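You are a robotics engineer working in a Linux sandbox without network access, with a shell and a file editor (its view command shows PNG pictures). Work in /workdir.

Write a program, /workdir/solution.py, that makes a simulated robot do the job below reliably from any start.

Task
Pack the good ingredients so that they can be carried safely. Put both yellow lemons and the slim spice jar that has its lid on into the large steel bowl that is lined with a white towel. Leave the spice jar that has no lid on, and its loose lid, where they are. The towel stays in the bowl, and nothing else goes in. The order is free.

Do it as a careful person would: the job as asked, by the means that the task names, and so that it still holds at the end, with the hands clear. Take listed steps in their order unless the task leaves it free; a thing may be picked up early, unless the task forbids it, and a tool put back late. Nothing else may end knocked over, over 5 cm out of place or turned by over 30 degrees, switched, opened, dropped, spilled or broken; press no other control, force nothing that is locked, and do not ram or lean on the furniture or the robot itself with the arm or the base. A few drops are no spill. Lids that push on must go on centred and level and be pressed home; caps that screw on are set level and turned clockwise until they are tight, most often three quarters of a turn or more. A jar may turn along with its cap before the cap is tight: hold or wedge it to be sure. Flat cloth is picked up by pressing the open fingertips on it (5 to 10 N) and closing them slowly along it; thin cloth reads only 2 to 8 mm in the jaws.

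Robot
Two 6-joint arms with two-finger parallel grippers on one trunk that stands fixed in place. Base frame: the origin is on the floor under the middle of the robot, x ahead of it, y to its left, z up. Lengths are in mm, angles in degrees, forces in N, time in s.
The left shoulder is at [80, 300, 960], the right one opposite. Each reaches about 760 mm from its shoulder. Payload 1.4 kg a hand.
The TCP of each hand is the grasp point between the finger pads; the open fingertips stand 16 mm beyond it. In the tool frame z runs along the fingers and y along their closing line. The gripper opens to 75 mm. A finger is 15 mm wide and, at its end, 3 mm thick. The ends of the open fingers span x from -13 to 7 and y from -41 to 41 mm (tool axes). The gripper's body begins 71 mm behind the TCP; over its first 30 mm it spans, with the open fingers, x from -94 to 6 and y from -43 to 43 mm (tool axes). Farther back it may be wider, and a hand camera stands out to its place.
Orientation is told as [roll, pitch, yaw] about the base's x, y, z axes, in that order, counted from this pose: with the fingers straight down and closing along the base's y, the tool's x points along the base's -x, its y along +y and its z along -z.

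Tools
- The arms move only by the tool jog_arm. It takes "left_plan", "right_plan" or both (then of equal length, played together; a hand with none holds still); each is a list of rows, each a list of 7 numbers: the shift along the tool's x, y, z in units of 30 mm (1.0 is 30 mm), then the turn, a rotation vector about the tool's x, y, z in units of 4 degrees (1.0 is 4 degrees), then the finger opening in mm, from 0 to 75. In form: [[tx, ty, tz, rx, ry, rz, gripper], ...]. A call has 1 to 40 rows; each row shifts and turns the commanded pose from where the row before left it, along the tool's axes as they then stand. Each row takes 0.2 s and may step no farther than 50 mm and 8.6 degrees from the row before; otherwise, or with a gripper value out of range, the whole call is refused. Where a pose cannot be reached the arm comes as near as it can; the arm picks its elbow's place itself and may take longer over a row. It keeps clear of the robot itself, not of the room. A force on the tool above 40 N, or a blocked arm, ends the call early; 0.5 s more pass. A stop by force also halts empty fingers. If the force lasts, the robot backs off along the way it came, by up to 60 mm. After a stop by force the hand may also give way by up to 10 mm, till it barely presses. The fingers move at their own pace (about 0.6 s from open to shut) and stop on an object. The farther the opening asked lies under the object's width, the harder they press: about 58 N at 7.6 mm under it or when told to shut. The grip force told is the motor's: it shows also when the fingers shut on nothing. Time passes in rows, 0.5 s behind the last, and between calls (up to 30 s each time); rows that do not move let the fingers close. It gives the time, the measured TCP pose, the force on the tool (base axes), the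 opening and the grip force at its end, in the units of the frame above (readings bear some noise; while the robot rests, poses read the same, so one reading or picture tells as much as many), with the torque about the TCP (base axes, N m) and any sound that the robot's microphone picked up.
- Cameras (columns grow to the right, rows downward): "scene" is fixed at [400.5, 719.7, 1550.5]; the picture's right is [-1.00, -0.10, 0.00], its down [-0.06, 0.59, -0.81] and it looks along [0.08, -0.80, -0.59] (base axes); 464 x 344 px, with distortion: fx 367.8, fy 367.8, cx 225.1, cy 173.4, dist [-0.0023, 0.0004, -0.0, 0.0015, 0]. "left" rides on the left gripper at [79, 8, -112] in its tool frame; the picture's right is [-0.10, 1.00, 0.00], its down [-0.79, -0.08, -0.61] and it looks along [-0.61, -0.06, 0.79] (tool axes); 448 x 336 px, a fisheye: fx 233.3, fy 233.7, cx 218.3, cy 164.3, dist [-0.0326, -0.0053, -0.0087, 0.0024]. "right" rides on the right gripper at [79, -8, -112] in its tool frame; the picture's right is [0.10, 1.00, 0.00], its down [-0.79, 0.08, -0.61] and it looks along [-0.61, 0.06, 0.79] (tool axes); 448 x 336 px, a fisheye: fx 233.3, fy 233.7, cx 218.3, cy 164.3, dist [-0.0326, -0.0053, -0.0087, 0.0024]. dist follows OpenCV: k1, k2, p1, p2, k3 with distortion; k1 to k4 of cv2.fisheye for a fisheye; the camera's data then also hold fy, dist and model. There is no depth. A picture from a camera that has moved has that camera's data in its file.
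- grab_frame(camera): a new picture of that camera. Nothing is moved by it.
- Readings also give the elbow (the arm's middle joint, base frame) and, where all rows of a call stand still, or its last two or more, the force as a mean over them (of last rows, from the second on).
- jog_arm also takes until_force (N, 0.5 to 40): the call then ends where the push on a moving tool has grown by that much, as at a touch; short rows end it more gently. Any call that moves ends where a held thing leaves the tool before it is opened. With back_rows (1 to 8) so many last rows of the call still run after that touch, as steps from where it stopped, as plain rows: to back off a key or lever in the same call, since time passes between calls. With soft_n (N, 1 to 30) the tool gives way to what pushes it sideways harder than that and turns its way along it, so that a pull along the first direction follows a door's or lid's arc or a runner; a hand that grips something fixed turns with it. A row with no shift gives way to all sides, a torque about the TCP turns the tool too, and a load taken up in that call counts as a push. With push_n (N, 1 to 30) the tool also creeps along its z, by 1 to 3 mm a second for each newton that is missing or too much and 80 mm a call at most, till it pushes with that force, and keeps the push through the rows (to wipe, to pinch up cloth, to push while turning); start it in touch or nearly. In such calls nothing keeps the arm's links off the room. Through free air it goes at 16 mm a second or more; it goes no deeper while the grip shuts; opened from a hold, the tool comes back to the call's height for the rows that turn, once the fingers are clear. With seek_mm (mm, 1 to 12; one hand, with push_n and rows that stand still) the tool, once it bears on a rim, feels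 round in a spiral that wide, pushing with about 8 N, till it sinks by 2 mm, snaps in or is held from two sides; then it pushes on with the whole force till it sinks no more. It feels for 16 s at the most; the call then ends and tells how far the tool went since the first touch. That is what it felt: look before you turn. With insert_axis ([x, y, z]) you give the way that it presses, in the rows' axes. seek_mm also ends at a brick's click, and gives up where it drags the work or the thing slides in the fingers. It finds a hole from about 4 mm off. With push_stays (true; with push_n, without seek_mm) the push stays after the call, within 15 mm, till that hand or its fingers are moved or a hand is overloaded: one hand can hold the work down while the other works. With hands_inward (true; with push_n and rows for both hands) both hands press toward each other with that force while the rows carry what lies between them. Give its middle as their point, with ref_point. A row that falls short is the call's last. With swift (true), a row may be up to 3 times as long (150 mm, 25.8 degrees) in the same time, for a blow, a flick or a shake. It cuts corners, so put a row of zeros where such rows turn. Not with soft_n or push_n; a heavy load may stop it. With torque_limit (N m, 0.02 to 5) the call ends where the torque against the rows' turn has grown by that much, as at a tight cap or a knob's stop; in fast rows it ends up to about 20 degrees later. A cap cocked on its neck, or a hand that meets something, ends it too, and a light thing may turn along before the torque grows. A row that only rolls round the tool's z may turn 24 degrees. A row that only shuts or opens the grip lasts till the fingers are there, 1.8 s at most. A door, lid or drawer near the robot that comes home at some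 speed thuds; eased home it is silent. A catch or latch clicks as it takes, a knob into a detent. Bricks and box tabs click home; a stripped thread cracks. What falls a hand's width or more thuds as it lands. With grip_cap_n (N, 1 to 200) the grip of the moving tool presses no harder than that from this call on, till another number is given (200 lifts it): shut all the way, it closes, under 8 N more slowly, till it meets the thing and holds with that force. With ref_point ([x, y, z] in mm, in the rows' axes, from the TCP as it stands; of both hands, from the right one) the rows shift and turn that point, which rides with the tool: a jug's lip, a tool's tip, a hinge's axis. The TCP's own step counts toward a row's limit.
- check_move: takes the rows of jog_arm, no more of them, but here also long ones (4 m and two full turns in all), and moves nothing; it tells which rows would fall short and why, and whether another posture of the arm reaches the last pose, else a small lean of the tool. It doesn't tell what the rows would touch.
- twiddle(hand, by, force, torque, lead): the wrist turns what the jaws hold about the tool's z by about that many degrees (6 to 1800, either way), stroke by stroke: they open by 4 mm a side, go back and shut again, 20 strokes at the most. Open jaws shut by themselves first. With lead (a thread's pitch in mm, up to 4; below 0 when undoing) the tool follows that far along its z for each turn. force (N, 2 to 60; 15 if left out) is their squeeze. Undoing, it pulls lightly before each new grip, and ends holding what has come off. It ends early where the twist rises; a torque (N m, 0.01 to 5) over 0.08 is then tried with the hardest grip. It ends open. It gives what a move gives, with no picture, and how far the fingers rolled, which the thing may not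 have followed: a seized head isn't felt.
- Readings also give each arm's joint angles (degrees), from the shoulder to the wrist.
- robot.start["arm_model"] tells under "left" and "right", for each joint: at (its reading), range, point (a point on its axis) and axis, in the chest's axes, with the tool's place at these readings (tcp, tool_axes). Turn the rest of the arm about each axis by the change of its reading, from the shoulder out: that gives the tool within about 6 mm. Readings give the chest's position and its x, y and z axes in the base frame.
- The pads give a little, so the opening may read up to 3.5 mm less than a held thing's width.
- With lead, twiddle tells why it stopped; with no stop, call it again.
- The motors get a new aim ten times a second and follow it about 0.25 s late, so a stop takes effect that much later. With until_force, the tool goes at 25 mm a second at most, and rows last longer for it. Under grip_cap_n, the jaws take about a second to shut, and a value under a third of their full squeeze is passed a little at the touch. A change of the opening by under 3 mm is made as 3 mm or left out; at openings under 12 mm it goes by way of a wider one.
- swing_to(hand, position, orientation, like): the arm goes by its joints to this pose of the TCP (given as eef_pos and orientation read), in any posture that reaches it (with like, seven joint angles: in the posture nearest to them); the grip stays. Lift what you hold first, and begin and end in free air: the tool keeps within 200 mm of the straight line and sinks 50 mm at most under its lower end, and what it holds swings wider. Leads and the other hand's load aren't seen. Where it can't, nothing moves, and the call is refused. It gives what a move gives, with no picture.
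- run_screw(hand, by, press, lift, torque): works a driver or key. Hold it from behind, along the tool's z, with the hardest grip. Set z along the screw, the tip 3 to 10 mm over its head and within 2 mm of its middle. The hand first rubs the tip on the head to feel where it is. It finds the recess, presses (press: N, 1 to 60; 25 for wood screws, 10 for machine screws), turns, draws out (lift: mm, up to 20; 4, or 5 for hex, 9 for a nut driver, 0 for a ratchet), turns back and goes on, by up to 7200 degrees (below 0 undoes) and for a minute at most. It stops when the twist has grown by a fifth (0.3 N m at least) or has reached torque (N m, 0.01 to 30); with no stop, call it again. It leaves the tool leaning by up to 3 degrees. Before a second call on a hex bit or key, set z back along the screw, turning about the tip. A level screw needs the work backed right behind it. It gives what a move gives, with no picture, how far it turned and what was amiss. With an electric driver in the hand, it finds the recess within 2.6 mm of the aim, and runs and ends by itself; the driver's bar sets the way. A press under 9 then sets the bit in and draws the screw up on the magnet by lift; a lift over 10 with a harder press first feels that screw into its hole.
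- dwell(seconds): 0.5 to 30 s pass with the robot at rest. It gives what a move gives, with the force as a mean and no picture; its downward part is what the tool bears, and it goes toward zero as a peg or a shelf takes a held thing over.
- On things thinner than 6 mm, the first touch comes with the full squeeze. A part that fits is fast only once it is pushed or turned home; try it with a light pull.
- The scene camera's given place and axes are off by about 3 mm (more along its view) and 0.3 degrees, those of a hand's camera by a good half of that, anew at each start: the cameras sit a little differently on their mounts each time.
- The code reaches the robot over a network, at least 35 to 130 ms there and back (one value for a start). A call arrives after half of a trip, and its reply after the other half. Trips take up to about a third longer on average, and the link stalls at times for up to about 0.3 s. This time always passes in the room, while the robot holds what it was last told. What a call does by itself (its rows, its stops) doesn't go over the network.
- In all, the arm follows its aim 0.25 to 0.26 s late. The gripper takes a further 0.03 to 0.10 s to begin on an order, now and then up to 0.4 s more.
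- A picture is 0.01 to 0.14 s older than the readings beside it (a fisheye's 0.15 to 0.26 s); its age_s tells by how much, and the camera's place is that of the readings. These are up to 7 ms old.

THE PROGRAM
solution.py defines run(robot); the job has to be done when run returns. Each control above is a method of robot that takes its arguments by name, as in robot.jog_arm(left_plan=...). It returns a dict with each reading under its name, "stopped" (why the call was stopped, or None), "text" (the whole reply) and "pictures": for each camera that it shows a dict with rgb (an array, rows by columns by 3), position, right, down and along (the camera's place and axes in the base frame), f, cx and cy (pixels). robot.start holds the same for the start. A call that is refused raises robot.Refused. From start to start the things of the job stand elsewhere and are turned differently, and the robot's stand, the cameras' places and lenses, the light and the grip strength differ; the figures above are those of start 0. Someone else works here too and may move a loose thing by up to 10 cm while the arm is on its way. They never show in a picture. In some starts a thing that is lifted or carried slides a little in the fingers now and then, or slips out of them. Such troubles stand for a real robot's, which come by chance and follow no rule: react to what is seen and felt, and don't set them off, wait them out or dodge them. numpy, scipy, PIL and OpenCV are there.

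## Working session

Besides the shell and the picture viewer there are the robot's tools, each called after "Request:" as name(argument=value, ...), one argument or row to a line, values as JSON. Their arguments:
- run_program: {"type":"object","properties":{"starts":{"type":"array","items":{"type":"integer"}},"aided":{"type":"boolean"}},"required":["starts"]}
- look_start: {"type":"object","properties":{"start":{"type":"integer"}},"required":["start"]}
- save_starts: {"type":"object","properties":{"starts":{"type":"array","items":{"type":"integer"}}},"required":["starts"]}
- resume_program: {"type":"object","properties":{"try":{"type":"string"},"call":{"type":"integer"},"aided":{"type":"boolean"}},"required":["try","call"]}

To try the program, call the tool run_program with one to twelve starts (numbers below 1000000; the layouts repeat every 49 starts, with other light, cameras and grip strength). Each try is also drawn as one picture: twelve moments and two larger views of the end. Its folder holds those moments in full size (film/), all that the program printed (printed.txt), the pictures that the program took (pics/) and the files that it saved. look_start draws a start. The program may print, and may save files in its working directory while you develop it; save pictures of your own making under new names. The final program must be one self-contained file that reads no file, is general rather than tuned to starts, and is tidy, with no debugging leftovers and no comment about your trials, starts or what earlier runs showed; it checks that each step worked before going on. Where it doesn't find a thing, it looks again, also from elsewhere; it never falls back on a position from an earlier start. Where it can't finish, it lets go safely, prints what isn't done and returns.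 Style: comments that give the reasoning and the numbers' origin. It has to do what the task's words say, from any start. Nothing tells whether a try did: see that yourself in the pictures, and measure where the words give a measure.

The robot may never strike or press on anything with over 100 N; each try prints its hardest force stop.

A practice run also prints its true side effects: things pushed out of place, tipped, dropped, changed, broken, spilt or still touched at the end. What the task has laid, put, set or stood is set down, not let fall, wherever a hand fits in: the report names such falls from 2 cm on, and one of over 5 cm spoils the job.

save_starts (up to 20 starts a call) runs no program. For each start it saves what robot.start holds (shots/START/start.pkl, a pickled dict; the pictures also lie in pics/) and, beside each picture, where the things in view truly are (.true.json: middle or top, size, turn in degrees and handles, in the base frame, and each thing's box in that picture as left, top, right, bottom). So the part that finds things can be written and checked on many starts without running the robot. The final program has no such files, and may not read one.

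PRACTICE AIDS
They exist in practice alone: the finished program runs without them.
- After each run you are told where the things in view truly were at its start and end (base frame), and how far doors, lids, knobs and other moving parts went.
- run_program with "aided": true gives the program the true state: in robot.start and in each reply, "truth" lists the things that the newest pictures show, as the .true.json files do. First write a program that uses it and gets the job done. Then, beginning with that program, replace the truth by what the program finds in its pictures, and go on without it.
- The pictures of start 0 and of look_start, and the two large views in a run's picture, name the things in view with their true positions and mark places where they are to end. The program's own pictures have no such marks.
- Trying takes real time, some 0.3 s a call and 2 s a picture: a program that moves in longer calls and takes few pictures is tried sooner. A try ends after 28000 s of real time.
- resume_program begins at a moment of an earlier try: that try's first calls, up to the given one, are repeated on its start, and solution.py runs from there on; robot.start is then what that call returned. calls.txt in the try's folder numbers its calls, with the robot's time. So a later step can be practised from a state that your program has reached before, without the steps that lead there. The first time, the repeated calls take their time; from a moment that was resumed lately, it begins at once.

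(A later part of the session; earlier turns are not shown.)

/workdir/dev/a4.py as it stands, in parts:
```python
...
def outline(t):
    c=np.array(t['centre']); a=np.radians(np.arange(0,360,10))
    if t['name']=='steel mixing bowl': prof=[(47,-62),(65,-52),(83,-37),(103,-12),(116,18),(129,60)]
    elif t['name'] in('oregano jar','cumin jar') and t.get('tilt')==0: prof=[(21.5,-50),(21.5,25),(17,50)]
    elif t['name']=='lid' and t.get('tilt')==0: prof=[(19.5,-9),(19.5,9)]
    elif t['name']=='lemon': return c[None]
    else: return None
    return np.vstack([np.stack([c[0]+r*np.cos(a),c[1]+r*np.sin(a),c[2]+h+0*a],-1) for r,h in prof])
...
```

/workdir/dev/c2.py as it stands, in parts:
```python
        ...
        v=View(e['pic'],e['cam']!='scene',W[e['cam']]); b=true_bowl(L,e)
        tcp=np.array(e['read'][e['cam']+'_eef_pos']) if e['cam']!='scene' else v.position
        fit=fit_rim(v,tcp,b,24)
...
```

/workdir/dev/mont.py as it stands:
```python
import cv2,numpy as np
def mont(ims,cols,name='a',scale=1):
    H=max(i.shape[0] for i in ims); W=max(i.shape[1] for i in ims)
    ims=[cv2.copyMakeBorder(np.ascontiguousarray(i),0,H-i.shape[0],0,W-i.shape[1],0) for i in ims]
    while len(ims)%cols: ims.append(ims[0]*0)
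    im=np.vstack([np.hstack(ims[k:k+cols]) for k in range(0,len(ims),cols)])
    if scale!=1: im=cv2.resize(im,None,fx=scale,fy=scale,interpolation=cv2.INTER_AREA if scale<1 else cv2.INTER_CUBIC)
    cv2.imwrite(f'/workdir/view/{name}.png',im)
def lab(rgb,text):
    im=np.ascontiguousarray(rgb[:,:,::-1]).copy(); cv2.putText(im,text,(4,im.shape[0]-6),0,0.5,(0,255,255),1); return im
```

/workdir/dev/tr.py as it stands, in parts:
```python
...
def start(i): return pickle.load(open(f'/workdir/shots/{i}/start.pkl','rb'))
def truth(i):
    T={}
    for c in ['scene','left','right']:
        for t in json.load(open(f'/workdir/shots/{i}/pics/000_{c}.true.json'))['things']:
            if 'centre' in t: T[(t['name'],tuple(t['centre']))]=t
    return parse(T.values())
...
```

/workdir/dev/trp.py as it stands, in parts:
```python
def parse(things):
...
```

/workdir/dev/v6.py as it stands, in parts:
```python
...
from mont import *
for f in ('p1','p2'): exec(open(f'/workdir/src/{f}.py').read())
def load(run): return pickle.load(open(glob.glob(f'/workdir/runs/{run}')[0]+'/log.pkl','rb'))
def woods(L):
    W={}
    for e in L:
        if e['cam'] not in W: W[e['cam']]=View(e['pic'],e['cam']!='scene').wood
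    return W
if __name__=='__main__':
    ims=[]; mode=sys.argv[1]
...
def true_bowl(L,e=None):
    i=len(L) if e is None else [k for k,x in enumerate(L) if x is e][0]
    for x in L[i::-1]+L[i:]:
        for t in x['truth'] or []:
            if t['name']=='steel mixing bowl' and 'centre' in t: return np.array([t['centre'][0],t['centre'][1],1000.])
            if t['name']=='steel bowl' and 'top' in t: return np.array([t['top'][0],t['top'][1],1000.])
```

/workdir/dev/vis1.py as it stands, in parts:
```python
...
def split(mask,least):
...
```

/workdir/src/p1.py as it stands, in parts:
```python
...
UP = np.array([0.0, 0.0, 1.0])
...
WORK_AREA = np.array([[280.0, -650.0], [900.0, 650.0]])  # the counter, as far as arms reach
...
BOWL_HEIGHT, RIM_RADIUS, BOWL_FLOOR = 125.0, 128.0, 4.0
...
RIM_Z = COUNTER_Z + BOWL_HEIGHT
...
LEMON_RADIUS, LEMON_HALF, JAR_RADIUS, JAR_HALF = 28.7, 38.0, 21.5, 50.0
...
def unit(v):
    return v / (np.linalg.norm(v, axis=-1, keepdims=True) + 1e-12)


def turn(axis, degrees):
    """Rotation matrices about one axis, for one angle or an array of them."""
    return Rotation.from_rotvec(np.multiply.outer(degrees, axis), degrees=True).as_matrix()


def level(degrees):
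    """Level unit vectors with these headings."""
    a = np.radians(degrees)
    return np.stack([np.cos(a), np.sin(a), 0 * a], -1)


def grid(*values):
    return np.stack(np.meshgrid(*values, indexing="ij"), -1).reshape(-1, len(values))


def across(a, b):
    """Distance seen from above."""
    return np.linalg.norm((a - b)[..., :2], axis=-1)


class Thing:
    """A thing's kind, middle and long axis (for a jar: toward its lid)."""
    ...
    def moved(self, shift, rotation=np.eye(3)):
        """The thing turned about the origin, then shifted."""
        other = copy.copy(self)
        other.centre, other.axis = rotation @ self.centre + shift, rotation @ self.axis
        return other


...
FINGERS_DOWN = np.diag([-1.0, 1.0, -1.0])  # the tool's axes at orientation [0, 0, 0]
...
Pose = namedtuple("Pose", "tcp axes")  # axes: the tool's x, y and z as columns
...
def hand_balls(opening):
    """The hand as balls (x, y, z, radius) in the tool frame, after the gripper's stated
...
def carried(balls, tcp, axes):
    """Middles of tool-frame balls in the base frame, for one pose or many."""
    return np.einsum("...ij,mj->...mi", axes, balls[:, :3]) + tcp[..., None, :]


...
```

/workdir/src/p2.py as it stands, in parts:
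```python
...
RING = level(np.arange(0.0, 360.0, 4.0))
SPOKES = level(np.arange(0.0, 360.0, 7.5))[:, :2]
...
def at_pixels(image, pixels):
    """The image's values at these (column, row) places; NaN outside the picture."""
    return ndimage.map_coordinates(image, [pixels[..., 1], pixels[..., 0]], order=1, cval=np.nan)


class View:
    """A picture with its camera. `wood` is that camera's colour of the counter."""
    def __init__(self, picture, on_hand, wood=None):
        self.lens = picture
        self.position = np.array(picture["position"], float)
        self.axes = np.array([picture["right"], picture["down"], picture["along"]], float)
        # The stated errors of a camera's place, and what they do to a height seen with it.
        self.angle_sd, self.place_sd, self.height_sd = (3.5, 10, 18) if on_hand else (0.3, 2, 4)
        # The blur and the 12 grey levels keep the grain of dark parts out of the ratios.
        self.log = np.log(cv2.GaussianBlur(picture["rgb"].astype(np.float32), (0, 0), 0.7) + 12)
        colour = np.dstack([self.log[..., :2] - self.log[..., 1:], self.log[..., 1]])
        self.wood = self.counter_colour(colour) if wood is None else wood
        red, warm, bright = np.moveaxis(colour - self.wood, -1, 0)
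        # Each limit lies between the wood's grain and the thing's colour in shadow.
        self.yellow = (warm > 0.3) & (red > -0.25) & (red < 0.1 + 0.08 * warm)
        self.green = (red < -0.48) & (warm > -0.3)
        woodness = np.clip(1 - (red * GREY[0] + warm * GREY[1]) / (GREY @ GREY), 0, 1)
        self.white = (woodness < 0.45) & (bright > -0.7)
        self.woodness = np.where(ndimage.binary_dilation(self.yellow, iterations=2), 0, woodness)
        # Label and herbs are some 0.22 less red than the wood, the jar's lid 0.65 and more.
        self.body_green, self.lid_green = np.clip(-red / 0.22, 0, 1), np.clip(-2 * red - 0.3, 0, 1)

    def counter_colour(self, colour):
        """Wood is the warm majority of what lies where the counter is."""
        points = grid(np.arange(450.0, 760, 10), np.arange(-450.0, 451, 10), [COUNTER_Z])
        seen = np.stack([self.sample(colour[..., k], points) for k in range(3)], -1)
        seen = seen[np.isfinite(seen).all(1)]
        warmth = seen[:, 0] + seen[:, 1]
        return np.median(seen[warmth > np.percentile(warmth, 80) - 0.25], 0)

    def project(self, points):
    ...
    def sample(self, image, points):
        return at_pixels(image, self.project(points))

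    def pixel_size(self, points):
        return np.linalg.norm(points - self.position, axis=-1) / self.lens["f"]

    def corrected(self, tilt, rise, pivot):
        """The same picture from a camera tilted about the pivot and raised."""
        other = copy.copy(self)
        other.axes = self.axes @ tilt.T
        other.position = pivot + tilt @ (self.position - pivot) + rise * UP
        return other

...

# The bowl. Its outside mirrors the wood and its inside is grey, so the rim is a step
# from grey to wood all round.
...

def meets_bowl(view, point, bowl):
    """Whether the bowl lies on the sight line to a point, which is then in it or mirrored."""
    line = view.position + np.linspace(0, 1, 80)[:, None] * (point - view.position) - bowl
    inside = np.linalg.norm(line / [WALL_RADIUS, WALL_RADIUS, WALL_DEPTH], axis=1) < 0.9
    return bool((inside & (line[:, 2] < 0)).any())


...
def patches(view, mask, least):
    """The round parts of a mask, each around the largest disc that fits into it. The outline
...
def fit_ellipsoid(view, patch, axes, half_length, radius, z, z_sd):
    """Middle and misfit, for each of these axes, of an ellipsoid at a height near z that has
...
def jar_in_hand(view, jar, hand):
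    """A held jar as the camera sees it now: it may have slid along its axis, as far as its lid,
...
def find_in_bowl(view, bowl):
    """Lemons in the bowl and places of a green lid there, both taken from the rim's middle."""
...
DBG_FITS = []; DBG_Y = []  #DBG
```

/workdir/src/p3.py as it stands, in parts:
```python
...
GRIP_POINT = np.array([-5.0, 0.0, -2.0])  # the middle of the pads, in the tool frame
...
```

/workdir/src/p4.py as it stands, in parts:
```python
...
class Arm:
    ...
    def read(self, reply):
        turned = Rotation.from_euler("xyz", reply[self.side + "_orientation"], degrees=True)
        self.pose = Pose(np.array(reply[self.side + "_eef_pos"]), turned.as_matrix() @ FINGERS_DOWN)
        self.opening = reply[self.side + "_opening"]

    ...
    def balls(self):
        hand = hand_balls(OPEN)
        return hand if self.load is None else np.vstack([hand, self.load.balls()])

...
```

View /workdir/view/a.png

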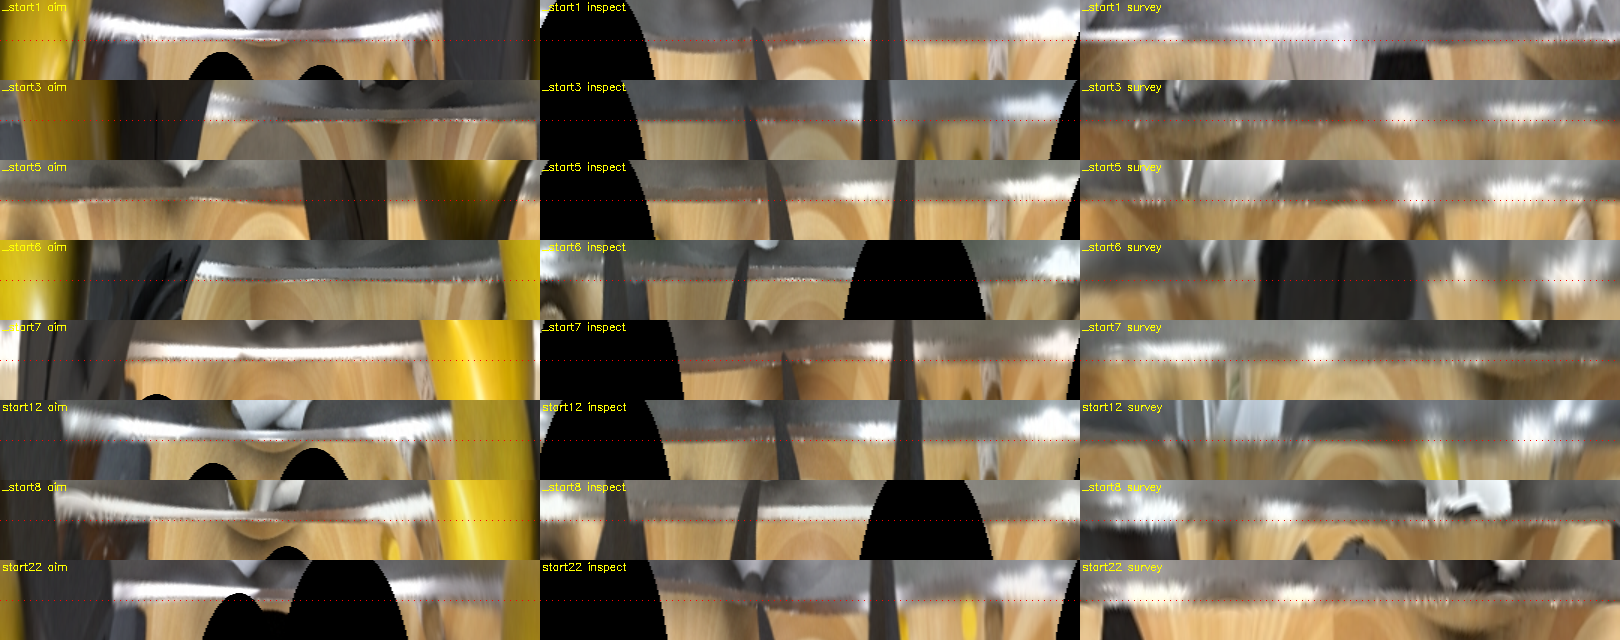

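```bash
cd /workdir/src; cp p2.py /tmp/p2_old.py; python3 - <<'EOF'
p2=open('p2.py').read()
a=p2.index('# The bowl. Its outside mirrors'); b=p2.index('def meets_bowl')
new='''# The bowl. Its inside is grey, its outside mirrors the wood, and its rim is a bead 5 wide
# that mirrors the room: of any colour, but with an edge on each side.

RimFit = namedtuple("RimFit", "bowl tilt rise view support")
BEAD = 2.6
STRIP = np.arange(-70.0, 70.1, 0.5)  # places on a line across the rim


def locate_bowl(view):
    """Roughly, the place where a ring of the rim's size has grey inside and wood outside."""
    places = grid(*[np.arange(*limits, 10) for limits in WORK_AREA.T], [RIM_Z])

    def ring(radius):
        return view.sample(view.woodness, places[:, None] + radius * RING[::3])

    step = np.maximum(ring(RIM_RADIUS + 10) - ring(RIM_RADIUS - 10), 0)
    return places[np.nan_to_num(step - 0.3 * ring(70)).mean(1).argmax()]


def rim_evidence(view, points, normals):
    """How much each place on lines across the rim looks like the bead's middle: 0 to 2, or NaN."""
    pixels = view.project(points[:, None] + STRIP[:, None] * normals[:, None])
    strips = np.dstack([at_pixels(image, pixels)
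                        for image in (*np.moveaxis(view.log, -1, 0), view.woodness, view.clear)])
    band = max(1.2, 1.2 * np.median(view.pixel_size(points)))

    def step(place, width):
        inner, outer = (np.roll(strips, -round(2 * (place + s * width)), 1) for s in (-1, 1))
        return outer - inner

    def edge(place):
        return np.minimum(np.linalg.norm(step(place, band)[..., :3], axis=2) / P[0], 1)

    evidence = (edge(BEAD) + P[1] * edge(-BEAD) + P[2] * np.maximum(step(BEAD, 2.5 * band)[..., 3], 0)
                - P[3] * edge(-BEAD - 4 * band) - P[4] * edge(BEAD + 4 * band))
    return np.where(ndimage.minimum_filter1d(np.nan_to_num(strips[..., 4]), 17) > 0.9, evidence, np.nan)


def fit_rim(view, pivot, guess):
    """The bowl, if it is within about 30 mm of the guess. A level circle of known size and height
    also tells how the camera is tilted about the pivot and how much higher it is than read."""
    sd = np.array([10, 10, view.angle_sd, view.angle_sd, view.place_sd])
    random = np.random.default_rng(0)
    x, spread = np.zeros(5), np.diag((1.3 * sd)**2)

    def state(x):
        tilt = Rotation.from_rotvec([x[2], x[3], 0], degrees=True).as_matrix()
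        return guess + [x[0], x[1], 0], tilt, x[4], view.corrected(tilt, x[4], pivot)

    # Scatter tries, keep the best, scatter like those; the evidence is blurred less each time.
    for blurs in ((5, 4, 3), (2.5, 2, 1.5), (1, 1, 0.7, 0.7)):
        bowl, _, _, seen_from = state(x)
        points = bowl + (RIM_RADIUS - BEAD) * RING
        normals = unit(np.cross(points - seen_from.position, np.cross(UP, RING)))
        evidence = rim_evidence(seen_from, points, normals)
        effect = np.c_[normals[:, :2], np.radians(np.cross(normals, points - pivot)[:, :2]), -normals[:, 2]]
        origin = x
        for blur in blurs:
            table = ndimage.gaussian_filter1d(np.nan_to_num(evidence, nan=P[5]), 2 * blur)
            tries = random.multivariate_normal(x, spread, 3000)
            columns = np.round(2 * ((tries - origin) @ effect.T - STRIP[0])).clip(0, len(STRIP) - 1)
            picks = np.arange(len(RING)), columns.astype(int)
            order = np.argsort(P[6] / max(1, blur / 2) * ((tries / sd)**2).sum(1) - table[picks].sum(1))
            x, spread = tries[order[:60]].mean(0), 2 * np.cov(tries[order[:60]].T)
    found = evidence[picks][order[0]]
    support = (found > 0.7).sum() / (np.isfinite(found).sum() + 5)
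    DBG_FITS[:] = [(np.isfinite(found).mean(), np.nanmean(found))]  #DBG
    return RimFit(*state(x), support) if support > P[7] else None


P = [0.4, 0.4, 0.8, 0.4, 0.2, 0.3, 1.0, 0.0]


'''
p2=p2[:a]+new+p2[b:]
p2=p2.replace('''    def counter_colour(self, colour):''','''    def hide(self, balls, pose):
        """Marks what a convex part in the tool frame covers: it has edges, but not the rim's."""
        points = carried(balls, *pose)[:, None] + (balls[:, 3:, None] + 2) * SPOKES @ self.axes[:2]
        corners = cv2.convexHull(self.project(points).reshape(-1, 2).astype(np.int32))
        cv2.fillConvexPoly(self.clear, corners, 0)

    def counter_colour(self, colour):''')
p2=p2.replace('''        colour = np.dstack([self.log''','''        # Where the room shows: a fisheye's corners are black.
        row, column = np.indices(self.log.shape[:2])
        off_middle = np.hypot(column - picture["cx"], row - picture["cy"]) / picture["f"]
        self.clear = np.float32(off_middle < 0.95)
        colour = np.dstack([self.log''')
open('p2.py','w').write(p2)
EOF
cd ../dev; cat > c3.py <<'EOF'
# rim fit evaluation
from v6 import *
import time
def pose_of(e):
    s=e['cam']; r=e['read']
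    return Pose(np.array(r[s+'_eef_pos']),Rotation.from_euler('xyz',r[s+'_orientation'],degrees=True).as_matrix()@FINGERS_DOWN), r[s+'_opening']
def cases(runs,tags):
    for run in runs:
        L=load(run); W=woods(L)
        for e in L:
            if e['tag'] not in tags: continue
            v=View(e['pic'],e['cam']!='scene',W[e['cam']]); b=true_bowl(L,e); held=None; rel=None
            if e['cam']=='scene': yield run,e,v,v.position,b,None,None; continue
            pose,op=pose_of(e)
            if e['tag']=='survey': continue
            h=hand_balls(op); v.hide(h[(h[:,2]>-95)],pose)
            if op<60:
                kind='lemon' if op>46 else 'jar'
                ts=[t for t in e['truth'] if t['name']==('lemon' if kind=='lemon' else 'oregano jar')]
                t=min(ts,key=lambda t:np.linalg.norm(t['centre']-pose.tcp))
                if kind=='lemon':
                    best=None
                    for p in patches(v,v.yellow,25):
                        ax=np.array([pose.axes@turn(Y,a)@X for a in range(-60,61,10)])
                        c,m=fit_ellipsoid(v,p,ax,LEMON_HALF,LEMON_RADIUS,pose.tcp[2],30); k=m.argmin()
                        if np.linalg.norm(c[k]-pose.tcp)<35 and (best is None or m[k]<best[0]): best=(m[k],Thing('lemon',c[k],ax[k]))
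                    held=best[1] if best else Thing('lemon',pose.tcp,pose.axes[:,0])
                    if best: rel=np.array(t['centre'])-b
                else:
                    lid=min([x for x in e['truth'] if x['name']=='lid'],key=lambda x:np.linalg.norm(x['centre']-pose.tcp))
                    ax=unit(np.array(lid['centre'])-t['centre']); ax=unit(ax-(ax@pose.axes[:,1])*pose.axes[:,1])
                    held=jar_in_hand(v,Thing('jar',pose.tcp+pose.axes@GRIP_POINT-5*ax,ax),pose)
                ld=held.moved(-pose.axes.T@pose.tcp,pose.axes.T); v.hide(ld.balls(),pose)
            yield run,e,v,pose.tcp,b,held,rel
def one(c):
    run,e,v,piv,b,held,rel=c
    f=fit_rim(v,piv,b+[2,-2,0])
    if f is None: return None
    tl=Rotation.from_matrix(f.tilt).as_rotvec(degrees=True)[:2]
    err=None if rel is None else piv+f.tilt@(held.centre-piv)+f.rise*UP-f.bowl-rel
    return f,tl,err,DBG_FITS[0]
if __name__=='__main__':
    np.set_printoptions(precision=1,suppress=True)
    runs=[r.split('/')[-1] for g in sys.argv[2:] for r in sorted(glob.glob('/workdir/runs/'+g))]
    C=list(cases(runs,sys.argv[1].split(','))); pickle.dump(C,open('/tmp/cases.pkl','wb')); E=[]; t=time.time()
    for c in C:
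        f,tl,err,d=one(c)
        if err is not None: E.append(err)
        if f.support<0.62 or np.abs(tl).max()>5 or np.abs(f.bowl-c[4]).max()>12 or (err is not None and np.abs(err).max()>10):
            print(c[0],c[1]['n'],c[1]['cam'],c[5] and c[5].kind,(f.bowl-c[4])[:2],tl,round(f.rise,1),'sup %.2f vis %.2f mean %.2f'%(f.support,*d),err)
    E=np.array(E); print(len(C),(time.time()-t)/len(C),len(E) and (E.mean(0),E.std(0),np.abs(E).max(0)))
EOF
python3 c3.py aim '008_*' '009_*'
```

```text
Traceback (most recent call last):
  File "/workdir/dev/c3.py", line 45, in <module>
    C=list(cases(runs,sys.argv[1].split(','))); pickle.dump(C,open('/tmp/cases.pkl','wb')); E=[]; t=time.time()
  File "/workdir/dev/c3.py", line 32, in cases
    held=jar_in_hand(v,Thing('jar',pose.tcp+pose.axes@GRIP_POINT-5*ax,ax),pose)
                                                      ^^^^^^^^^^
NameError: name 'GRIP_POINT' is not defined
```

```bash
cd /workdir/dev; sed -i "s/for f in ('p1','p2'): exec/for f in ('p1','p2','p3'): exec/" v6.py; python3 c3.py aim '008_*' '009_*'
```

```text
008_start2 123 left lemon [ 1.  -1.5] [4.7 1.6] -21.2 sup 0.82 vis 0.38 mean 1.20 [-11.6  -2.   -3.1]
008_start22 130 left lemon [17.8  0.5] [ 1.7 -0.8] -15.6 sup 0.76 vis 0.56 mean 1.26 [-17.1 -12.2  -0.8]
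009_start1 131 right lemon [-4.8  0. ] [-5.1 -0.7] -10.0 sup 0.91 vis 0.58 mean 1.65 [1.9 3.7 2.8]
009_start1 134 right lemon [-4.  -2.8] [-5.3 -1.4] -12.4 sup 0.92 vis 0.66 mean 1.70 [3.2 4.9 1.8]
009_start4 54 right lemon [-3.1 14.5] [-0.9  2.2] -22.1 sup 0.75 vis 0.39 mean 1.32 [-9.7  1.5  3. ]
009_start4 58 right lemon [-7.4 14.8] [-0.9  3.4] -23.9 sup 0.77 vis 0.42 mean 1.34 [-6.   2.   2.4]
96 0.07010477781295776 (array([ 0.8,  0.4, -0.2]), array([4.4, 3.2, 2.3]), array([17.1, 12.2,  5.7]))
```

```bash
cd /workdir/dev; cat > c4.py <<'EOF'
from c3 import *
np.set_printoptions(precision=1,suppress=True)
C=pickle.load(open('/tmp/cases.pkl','rb'))
def ev(tag):
    rng=np.random.default_rng(1); E=[];D=[];S=[];F=[]
    for c in C:
        run,e,v,piv,b,held,rel=c; fs=[]
        for k in range(2):
            f=fit_rim(v,piv,b+np.r_[rng.normal(size=2)*5,0]); S.append(f.support); fs.append(f.rise*UP-f.bowl)
            if rel is not None: E.append(piv+f.tilt@(held.centre-piv)+f.rise*UP-f.bowl-rel)
        D.append(np.linalg.norm(fs[0]-fs[1]))
        f=fit_rim(v,piv,b+level(rng.uniform(0,360))*rng.uniform(40,100))
        if across(f.bowl,b)>25: F.append(f.support)
    E=np.array(E); n=np.linalg.norm(E,axis=1)
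    print(tag,'sd',E.std(0),'|e| 50/90/max',np.percentile(n,[50,90,100]),'rep',np.percentile(D,[50,90,100]),'sup',np.round(100*np.percentile(S,[0,3,50])),'false',len(F),np.round(100*np.percentile(F,[50,90,100])),flush=True)
import v6
P0=list(v6.P)
ev('base')
for a in sys.argv[1:]:
    v6.P[:]=P0
    for s in a.split(','):
        i,x=s.split('='); v6.P[int(i)]=float(x)
    ev(a)
EOF
python3 c4.py 0=0.25 0=0.6 1=0.8 2=0.3 2=1.5 3=0.8 4=0.5 6=0.5 6=2 5=0.6
```

```text
base sd [4.4 3.2 2.2] |e| 50/90/max [ 4.9  7.9 21.6] rep [ 1.3  4.5 12.9] sup [67. 76. 88.] false 79 [39. 63. 85.]
0=0.25 sd [4.8 3.6 2.1] |e| 50/90/max [ 4.8  9.9 21.8] rep [ 1.3  4.7 13.2] sup [71. 79. 89.] false 76 [44. 69. 86.]Traceback (most recent call last):
  File "/workdir/dev/c4.py", line 23, in <module>
    ev(a)
    ~~^^^
  File "/workdir/dev/c4.py", line 13, in ev
    if across(f.bowl,b)>25: F.append(f.support)
              ^^^^^^
AttributeError: 'NoneType' object has no attribute 'bowl'
```

```bash
cd /workdir/dev; sed -i 's/return RimFit(\*state(x), support) if support > P\[7\] else None/DBG_Y[:] = [((x \/ sd)**2).sum()]  #DBG\n    return RimFit(*state(x), support) if support >= P[7] else None/' ../src/p2.py
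python3 - <<'EOF'
s=open('/workdir/dev/c4.py').read()
s=s.replace("S.append(f.support)","S.append((f.support,DBG_Y[0]))").replace("F.append(f.support)","F.append((f.support,DBG_Y[0]))")
s=s.replace("""'sup',np.round(100*np.percentile(S,[0,3,50])),'false',len(F),np.round(100*np.percentile(F,[50,90,100])),""","""'good lost',sum(not ok(*s) for s in S),'chi',np.percentile([s[1] for s in S],[50,95,100]),'false ok',[(round(s[0],2),round(s[1])) for s in F if ok(*s)],""")
s=s.replace("def ev(","ok=lambda s,c: s>0.62 and c<15\ndef ev(")
open('/workdir/dev/c4.py','w').write(s)
EOF
python3 c4.py 0=0.6 1=0.8 2=0.3 2=1.5 3=0.8 4=0.5 6=0.5 6=2 5=0.6 | sed 's/np.float64//g'
```

```text
base sd [4.4 3.2 2.2] |e| 50/90/max [ 4.9  7.9 21.6] rep [ 1.3  4.5 12.9] good lost 0 chi [ 1.3  6.  11.1] false ok [((0.7), 14), ((0.69), 11), ((0.65), 5), ((0.82), 10), ((0.66), 8), ((0.62), 10), ((0.63), 5), ((0.67), 13)]
0=0.6 sd [3.8 3.  2.5] |e| 50/90/max [ 5.   7.8 14.7] rep [ 1.2  3.5 12. ] good lost 2 chi [ 1.3  6.3 11.7] false ok [((0.66), 11), ((0.79), 11), ((0.66), 9), ((0.66), 13)]
1=0.8 sd [4.5 3.3 2.4] |e| 50/90/max [ 4.7  7.1 25.5] rep [ 1.4  4.1 19.2] good lost 0 chi [ 1.3  6.7 11.3] false ok [((0.67), 14), ((0.78), 13), ((0.72), 10), ((0.64), 8), ((0.64), 13), ((0.69), 13), ((0.86), 11), ((0.74), 9), ((0.69), 8), ((0.64), 13), ((0.64), 7), ((0.64), 2), ((0.62), 6), ((0.62), 6), ((0.7), 14)]
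2=0.3 sd [4.6 3.2 3. ] |e| 50/90/max [ 5.   7.9 21.4] rep [ 1.4  4.3 12.6] good lost 3 chi [ 1.3  5.8 11.2] false ok [((0.68), 5), ((0.76), 14), ((0.84), 11), ((0.63), 8), ((0.62), 5), ((0.65), 13)]
2=1.5 sd [4.3 3.3 1.9] |e| 50/90/max [ 4.8  9.8 12.4] rep [ 1.3  4.8 13.4] good lost 0 chi [ 1.4  6.4 11.9] false ok [((0.73), 15), ((0.74), 12), ((0.64), 8), ((0.62), 12), ((0.86), 11), ((0.64), 8), ((0.63), 8), ((0.66), 14), ((0.63), 11), ((0.65), 3), ((0.7), 14)]
3=0.8 sd [4.  3.  2.5] |e| 50/90/max [ 4.9  8.3 14.5] rep [ 1.3  5.4 12.7] good lost 0 chi [ 1.2  5.8 11.6] false ok [((0.7), 14), ((0.66), 11), ((0.81), 11), ((0.62), 5)]
4=0.5 sd [3.6 3.  2.4] |e| 50/90/max [ 4.8  7.7 15.3] rep [ 1.2  3.4 11.9] good lost 0 chi [ 1.3  6.3 11.6] false ok [((0.68), 14), ((0.64), 10), ((0.84), 11)]
6=0.5 sd [5.2 4.1 2.1] |e| 50/90/max [ 4.9  8.7 29.7] rep [ 0.9  4.1 12.6] good lost 1 chi [ 1.4  7.  13. ] false ok [((0.68), 15), ((0.69), 12), ((0.64), 8), ((0.84), 10), ((0.66), 8), ((0.63), 8), ((0.64), 5)]
6=2 sd [4.4 3.2 2.6] |e| 50/90/max [ 5.4  8.9 19. ] rep [ 1.8  5.1 14.3] good lost 1 chi [1.1 5.2 9.5] false ok [((0.81), 9), ((0.63), 5)]
5=0.6 sd [3.6 2.9 2.4] |e| 50/90/max [ 4.8  7.5 14.7] rep [ 1.3  3.5 13.3] good lost 0 chi [ 1.3  6.2 11.7] false ok [((0.71), 14), ((0.74), 11), ((0.66), 7), ((0.64), 8), ((0.69), 8), ((0.62), 9), ((0.62), 2), ((0.67), 14)]
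```

```bash
cd /workdir/src; python3 - <<'EOF'
p2=open('p2.py').read()
a=p2.index('def rim_evidence'); b=p2.index('def meets_bowl')
new='''def rim_evidence(view, points, normals):
    """How much each place on lines across the rim looks like the bead's middle: over 1 on the
    rim, about 0 elsewhere, NaN where the line is hidden."""
    pixels = view.project(points[:, None] + STRIP[:, None] * normals[:, None])
    strips = np.dstack([at_pixels(image, pixels)
                        for image in (*np.moveaxis(view.log, -1, 0), view.woodness, view.clear)])
    band = max(1.2, 1.2 * np.median(view.pixel_size(points)))

    def step(place, width):
        inner, outer = (np.roll(strips, -round(2 * (place + s * width)), 1) for s in (-1, 1))
        return outer - inner

    def edge(place):
        return np.minimum(np.linalg.norm(step(place, band)[..., :3], axis=2) / 0.5, 1)

    # Edges at the bead and wood beyond it speak for the rim, further edges beside it for clutter.
    evidence = (edge(BEAD) + 0.4 * edge(-BEAD) + np.maximum(step(BEAD, 2.5 * band)[..., 3], 0)
                - 0.6 * edge(-BEAD - 4 * band) - 0.5 * edge(BEAD + 4 * band))
    clear = ndimage.minimum_filter1d(np.nan_to_num(strips[..., 4]), 17) > 0.9
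    return np.where(clear, evidence, np.nan)


def fit_rim(view, pivot, guess):
    """The bowl, if it is within about 30 of the guess. A level circle of known size and height
    also tells how the camera is tilted about the pivot and how much higher it is than read."""
    sd = np.array([10, 10, view.angle_sd, view.angle_sd, view.place_sd])
    random = np.random.default_rng(0)
    x, spread = np.zeros(5), np.diag((1.3 * sd)**2)

    def state(x):
        tilt = Rotation.from_rotvec([x[2], x[3], 0], degrees=True).as_matrix()
        return guess + [x[0], x[1], 0], tilt, x[4], view.corrected(tilt, x[4], pivot)

    # Scatter tries, keep the best, scatter like those; the evidence is blurred less each time.
    for blurs in ((5, 4, 3), (2.5, 2, 1.5), (1, 1, 0.7, 0.7)):
        origin, (bowl, _, _, seen_from) = x, state(x)
        points = bowl + (RIM_RADIUS - BEAD) * RING
        normals = unit(np.cross(points - seen_from.position, np.cross(UP, RING)))
        evidence = rim_evidence(seen_from, points, normals)
        levers = np.radians(np.cross(normals, points - pivot))
        effect = np.c_[normals[:, :2], levers[:, :2], -normals[:, 2]]  # of x on each line
        for blur in blurs:
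            table = ndimage.gaussian_filter1d(np.nan_to_num(evidence, nan=0.45), 2 * blur)
            tries = random.multivariate_normal(x, spread, 3000)
            columns = np.round(2 * ((tries - origin) @ effect.T - STRIP[0])).clip(0, len(STRIP) - 1)
            picks = np.arange(len(RING)), columns.astype(int)
            strain = ((tries / sd)**2).sum(1)
            best = np.argsort(1.3 * strain / max(1, blur / 2) - table[picks].sum(1))[:60]
            x, spread = tries[best].mean(0), 2 * np.cov(tries[best].T)
    found = evidence[picks][best[0]]
    support = (found > 0.55).sum() / (np.isfinite(found).sum() + 5)
    DBG_FITS[:] = [(np.isfinite(found).mean(), np.nanmean(found))]; DBG_Y[:] = [strain[best[0]], support]  #DBG
    # A true rim shows along most of its visible length, with the camera near its reading.
    return RimFit(*state(x), support) if support > 0.6 and strain[best[0]] < 16 else None


'''
p2=p2[:a]+new+p2[b:]
p2=p2.replace('''        self.clear = np.float32(off_middle < 0.95)''','''        self.clear = np.float32(off_middle < 0.95)''')
open('p2.py','w').write(p2)
EOF
cd ../dev; cat > c5.py <<'EOF'
# rim fit: scene + inspect evaluation
from c3 import *
import tr
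np.set_printoptions(precision=1,suppress=True)
E=[];S=[]
for i in range(40):
    s=tr.start(i); v=View(s['pictures']['scene'],False); T=tr.truth(i)
    import trp
    b=trp.parse(T)['bowl'] if hasattr(trp,'parse') else None
    g=locate_bowl(v); f=fit_rim(v,v.position,g); S.append(DBG_Y[::-1])
    if f is None: print('none',i,g,b,DBG_Y)
    else: E.append((f.bowl-b)[:2])
print(np.mean(E,0),np.std(E,0),np.abs(E).max(0),np.min(S,0),np.max(S,0))
EOF
cat trp.py tr.py | head -50
```

```text
def parse(things):
    out={'lemons':[]}
    for t in things:
        if 'centre' not in t: continue
        c=np.array(t['centre'])
        if t['name']=='lemon':
            k=np.array(t.get('corners',[[0,0,0]]*4)); d=[(np.linalg.norm(a-b),tuple(a),tuple(b)) for a in k for b in k]
            _,a,b=max(d); a,b=np.array(a),np.array(b)
            if np.linalg.norm(a-c)<np.linalg.norm(b-c): a,b=b,a
            out['lemons'].append((c,np.degrees(np.arctan2(*(a-b)[1::-1]))))
        elif t['name']=='oregano jar': out['jar']=c; out['jar_t']=t
        elif t['name']=='cumin jar': out['cumin']=c
        elif t['name']=='steel mixing bowl': out['bowl']=c
        elif t['name']=='lid': out.setdefault('lids',[]).append(c)
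    return out
import json,pickle,numpy as np
def start(i): return pickle.load(open(f'/workdir/shots/{i}/start.pkl','rb'))
def truth(i):
    T={}
    for c in ['scene','left','right']:
        for t in json.load(open(f'/workdir/shots/{i}/pics/000_{c}.true.json'))['things']:
            if 'centre' in t: T[(t['name'],tuple(t['centre']))]=t
    return parse(T.values())
def parse(things):
    out={'lemons':[]}
    for t in things:
        if 'centre' not in t: continue
        c=np.array(t['centre'])
        if t['name']=='lemon':
            k=np.array(t.get('corners',[[0,0,0]]*4)); d=[(np.linalg.norm(a-b),tuple(a),tuple(b)) for a in k for b in k]
            _,a,b=max(d); a,b=np.array(a),np.array(b)
            if np.linalg.norm(a-c)<np.linalg.norm(b-c): a,b=b,a
            out['lemons'].append((c,np.degrees(np.arctan2(*(a-b)[1::-1]))))
        elif t['name']=='oregano jar': out['jar']=c; out['jar_t']=t
        elif t['name']=='cumin jar': out['cumin']=c
        elif t['name']=='steel mixing bowl': out['bowl']=c
        elif t['name']=='lid': out.setdefault('lids',[]).append(c)
    return out
```

```bash
cd /workdir/dev; cat > c5.py <<'EOF'
# rim fit: scene + inspect evaluation
from c3 import *
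import tr
np.set_printoptions(precision=1,suppress=True)
E=[];S=[]
for i in range(40):
    s=tr.start(i); v=View(s['pictures']['scene'],False); b=tr.truth(i)['bowl']
    g=locate_bowl(v); f=fit_rim(v,v.position,g); S.append(list(DBG_Y))
    if f is None: print('none',i,g,b,DBG_Y)
    else: E.append((f.bowl-b)[:2])
print('shots',np.mean(E,0),np.std(E,0),np.abs(E).max(0),np.round(np.min(S,0)*100),np.round(np.max(S,0)*100))
runs=[r.split('/')[-1] for g in sys.argv[1:] for r in sorted(glob.glob('/workdir/runs/'+g))]
E=[];S=[];EL=[];EJ=[];S2=[]
for run,e,v,piv,b,_,_ in cases(runs,('survey','inspect')):
    if e['tag']=='survey':
        f=fit_rim(v,piv,locate_bowl(v)); S.append(list(DBG_Y))
        if f is None: print('none',run,e['n'],DBG_Y)
        else: E.append((f.bowl-b)[:2])
    else:
        f=fit_rim(v,piv,b); S2.append(list(DBG_Y))
        if f is None: print('none',run,e['n'],DBG_Y); continue
        le,li=find_in_bowl(f.view,f.bowl)
        tl=[np.array(t['centre'])-b for t in e['truth'] if t['name']=='lemon' and across(np.array(t['centre']),b)<110]
        tj=[np.array(t['centre'])-b for t in e['truth'] if t['name']=='lid' and across(np.array(t['centre']),b)<110]
        if len(tl)!=len(le) or len(tj)!=len(li): print('count',run,e['n'],len(le),len(tl),len(li),len(tj))
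        for t in tl:
            if le: EL.append(min((l.centre-t for l in le),key=np.linalg.norm))
        for t in tj:
            if li: EJ.append(li[0]-t)
print('survey',np.mean(E,0),np.std(E,0),np.abs(E).max(0),np.round(np.min(S,0)*100),np.round(np.max(S,0)*100))
print('inspect',np.round(np.min(S2,0)*100),np.round(np.max(S2,0)*100))
for n,E in (('lemon',EL),('lid',EJ)): print(n,len(E),np.mean(E,0),np.std(E,0),np.abs(E).max(0))
EOF
python3 c5.py '008_*' '009_*'
```

```text
shots [0.9 0. ] [3.7 4.5] [ 8.7 10.3] [ 3. 75.] [180.  95.]
count 008_start8 165 2 2 2 1
count 009_start12 161 2 2 2 1
survey [ 0.4 -2.4] [3.3 4. ] [7.  9.8] [ 2. 66.] [141.  95.]
inspect [10. 78.] [694.  90.]
lemon 43 [ 3.9 -0.5 -5.6] [3.8 3.  7.7] [13.1  6.  17. ]
lid 41 [-0.9  1.   6.6] [2.9 2.6 4.5] [11.5 10.1 16. ]
```

```bash
cd /workdir/dev; cat > c6.py <<'EOF'
# things on the counter that changed place between pictures
from v6 import *
for g in sys.argv[1:]:
  for r in sorted(glob.glob('/workdir/runs/'+g)):
    if not glob.glob(r+'/log.pkl'): continue
    L=pickle.load(open(r+'/log.pkl','rb')); known=[]
    for e in L:
        b=true_bowl(L,e) if e.get('n') and L[0]['truth'] else None
        if b is None: break
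        for t in e['truth'] or []:
            if 'centre' not in t or t['name'] in('lid','white dish towel'): continue
            c=np.array(t['centre']); key=(t['name'],t['name']=='lemon' and c[1]>b[1])
            if t['name'] in('lemon','oregano jar') and (c[2]>935 or across(c,b)<110): continue
            old=[k for k in known if k[0]==key]
            if old and np.linalg.norm(old[0][1]-c)>7: print(r[-12:],e['n'],e['tag'],t['name'],old[0][1].round(),'->',c.round()); old[0][1]=c
            if not old: known.append([key,c])
EOF
python3 c6.py '007_*' '008_*' '009_*' 2>&1 | grep -v -E 'glass|batter' | head -30
```

```text
s/007_start8 76 down steel mixing bowl [530.   0. 937.] -> [516. -14. 943.]
s/007_start8 78 open steel mixing bowl [516. -14. 943.] -> [519.  -2. 937.]
/008_start16 51 down steel mixing bowl [630. -50. 937.] -> [637. -50. 938.]
s/009_start4 26 survey oregano jar [492. 296. 925.] -> [499. 284. 925.]
```

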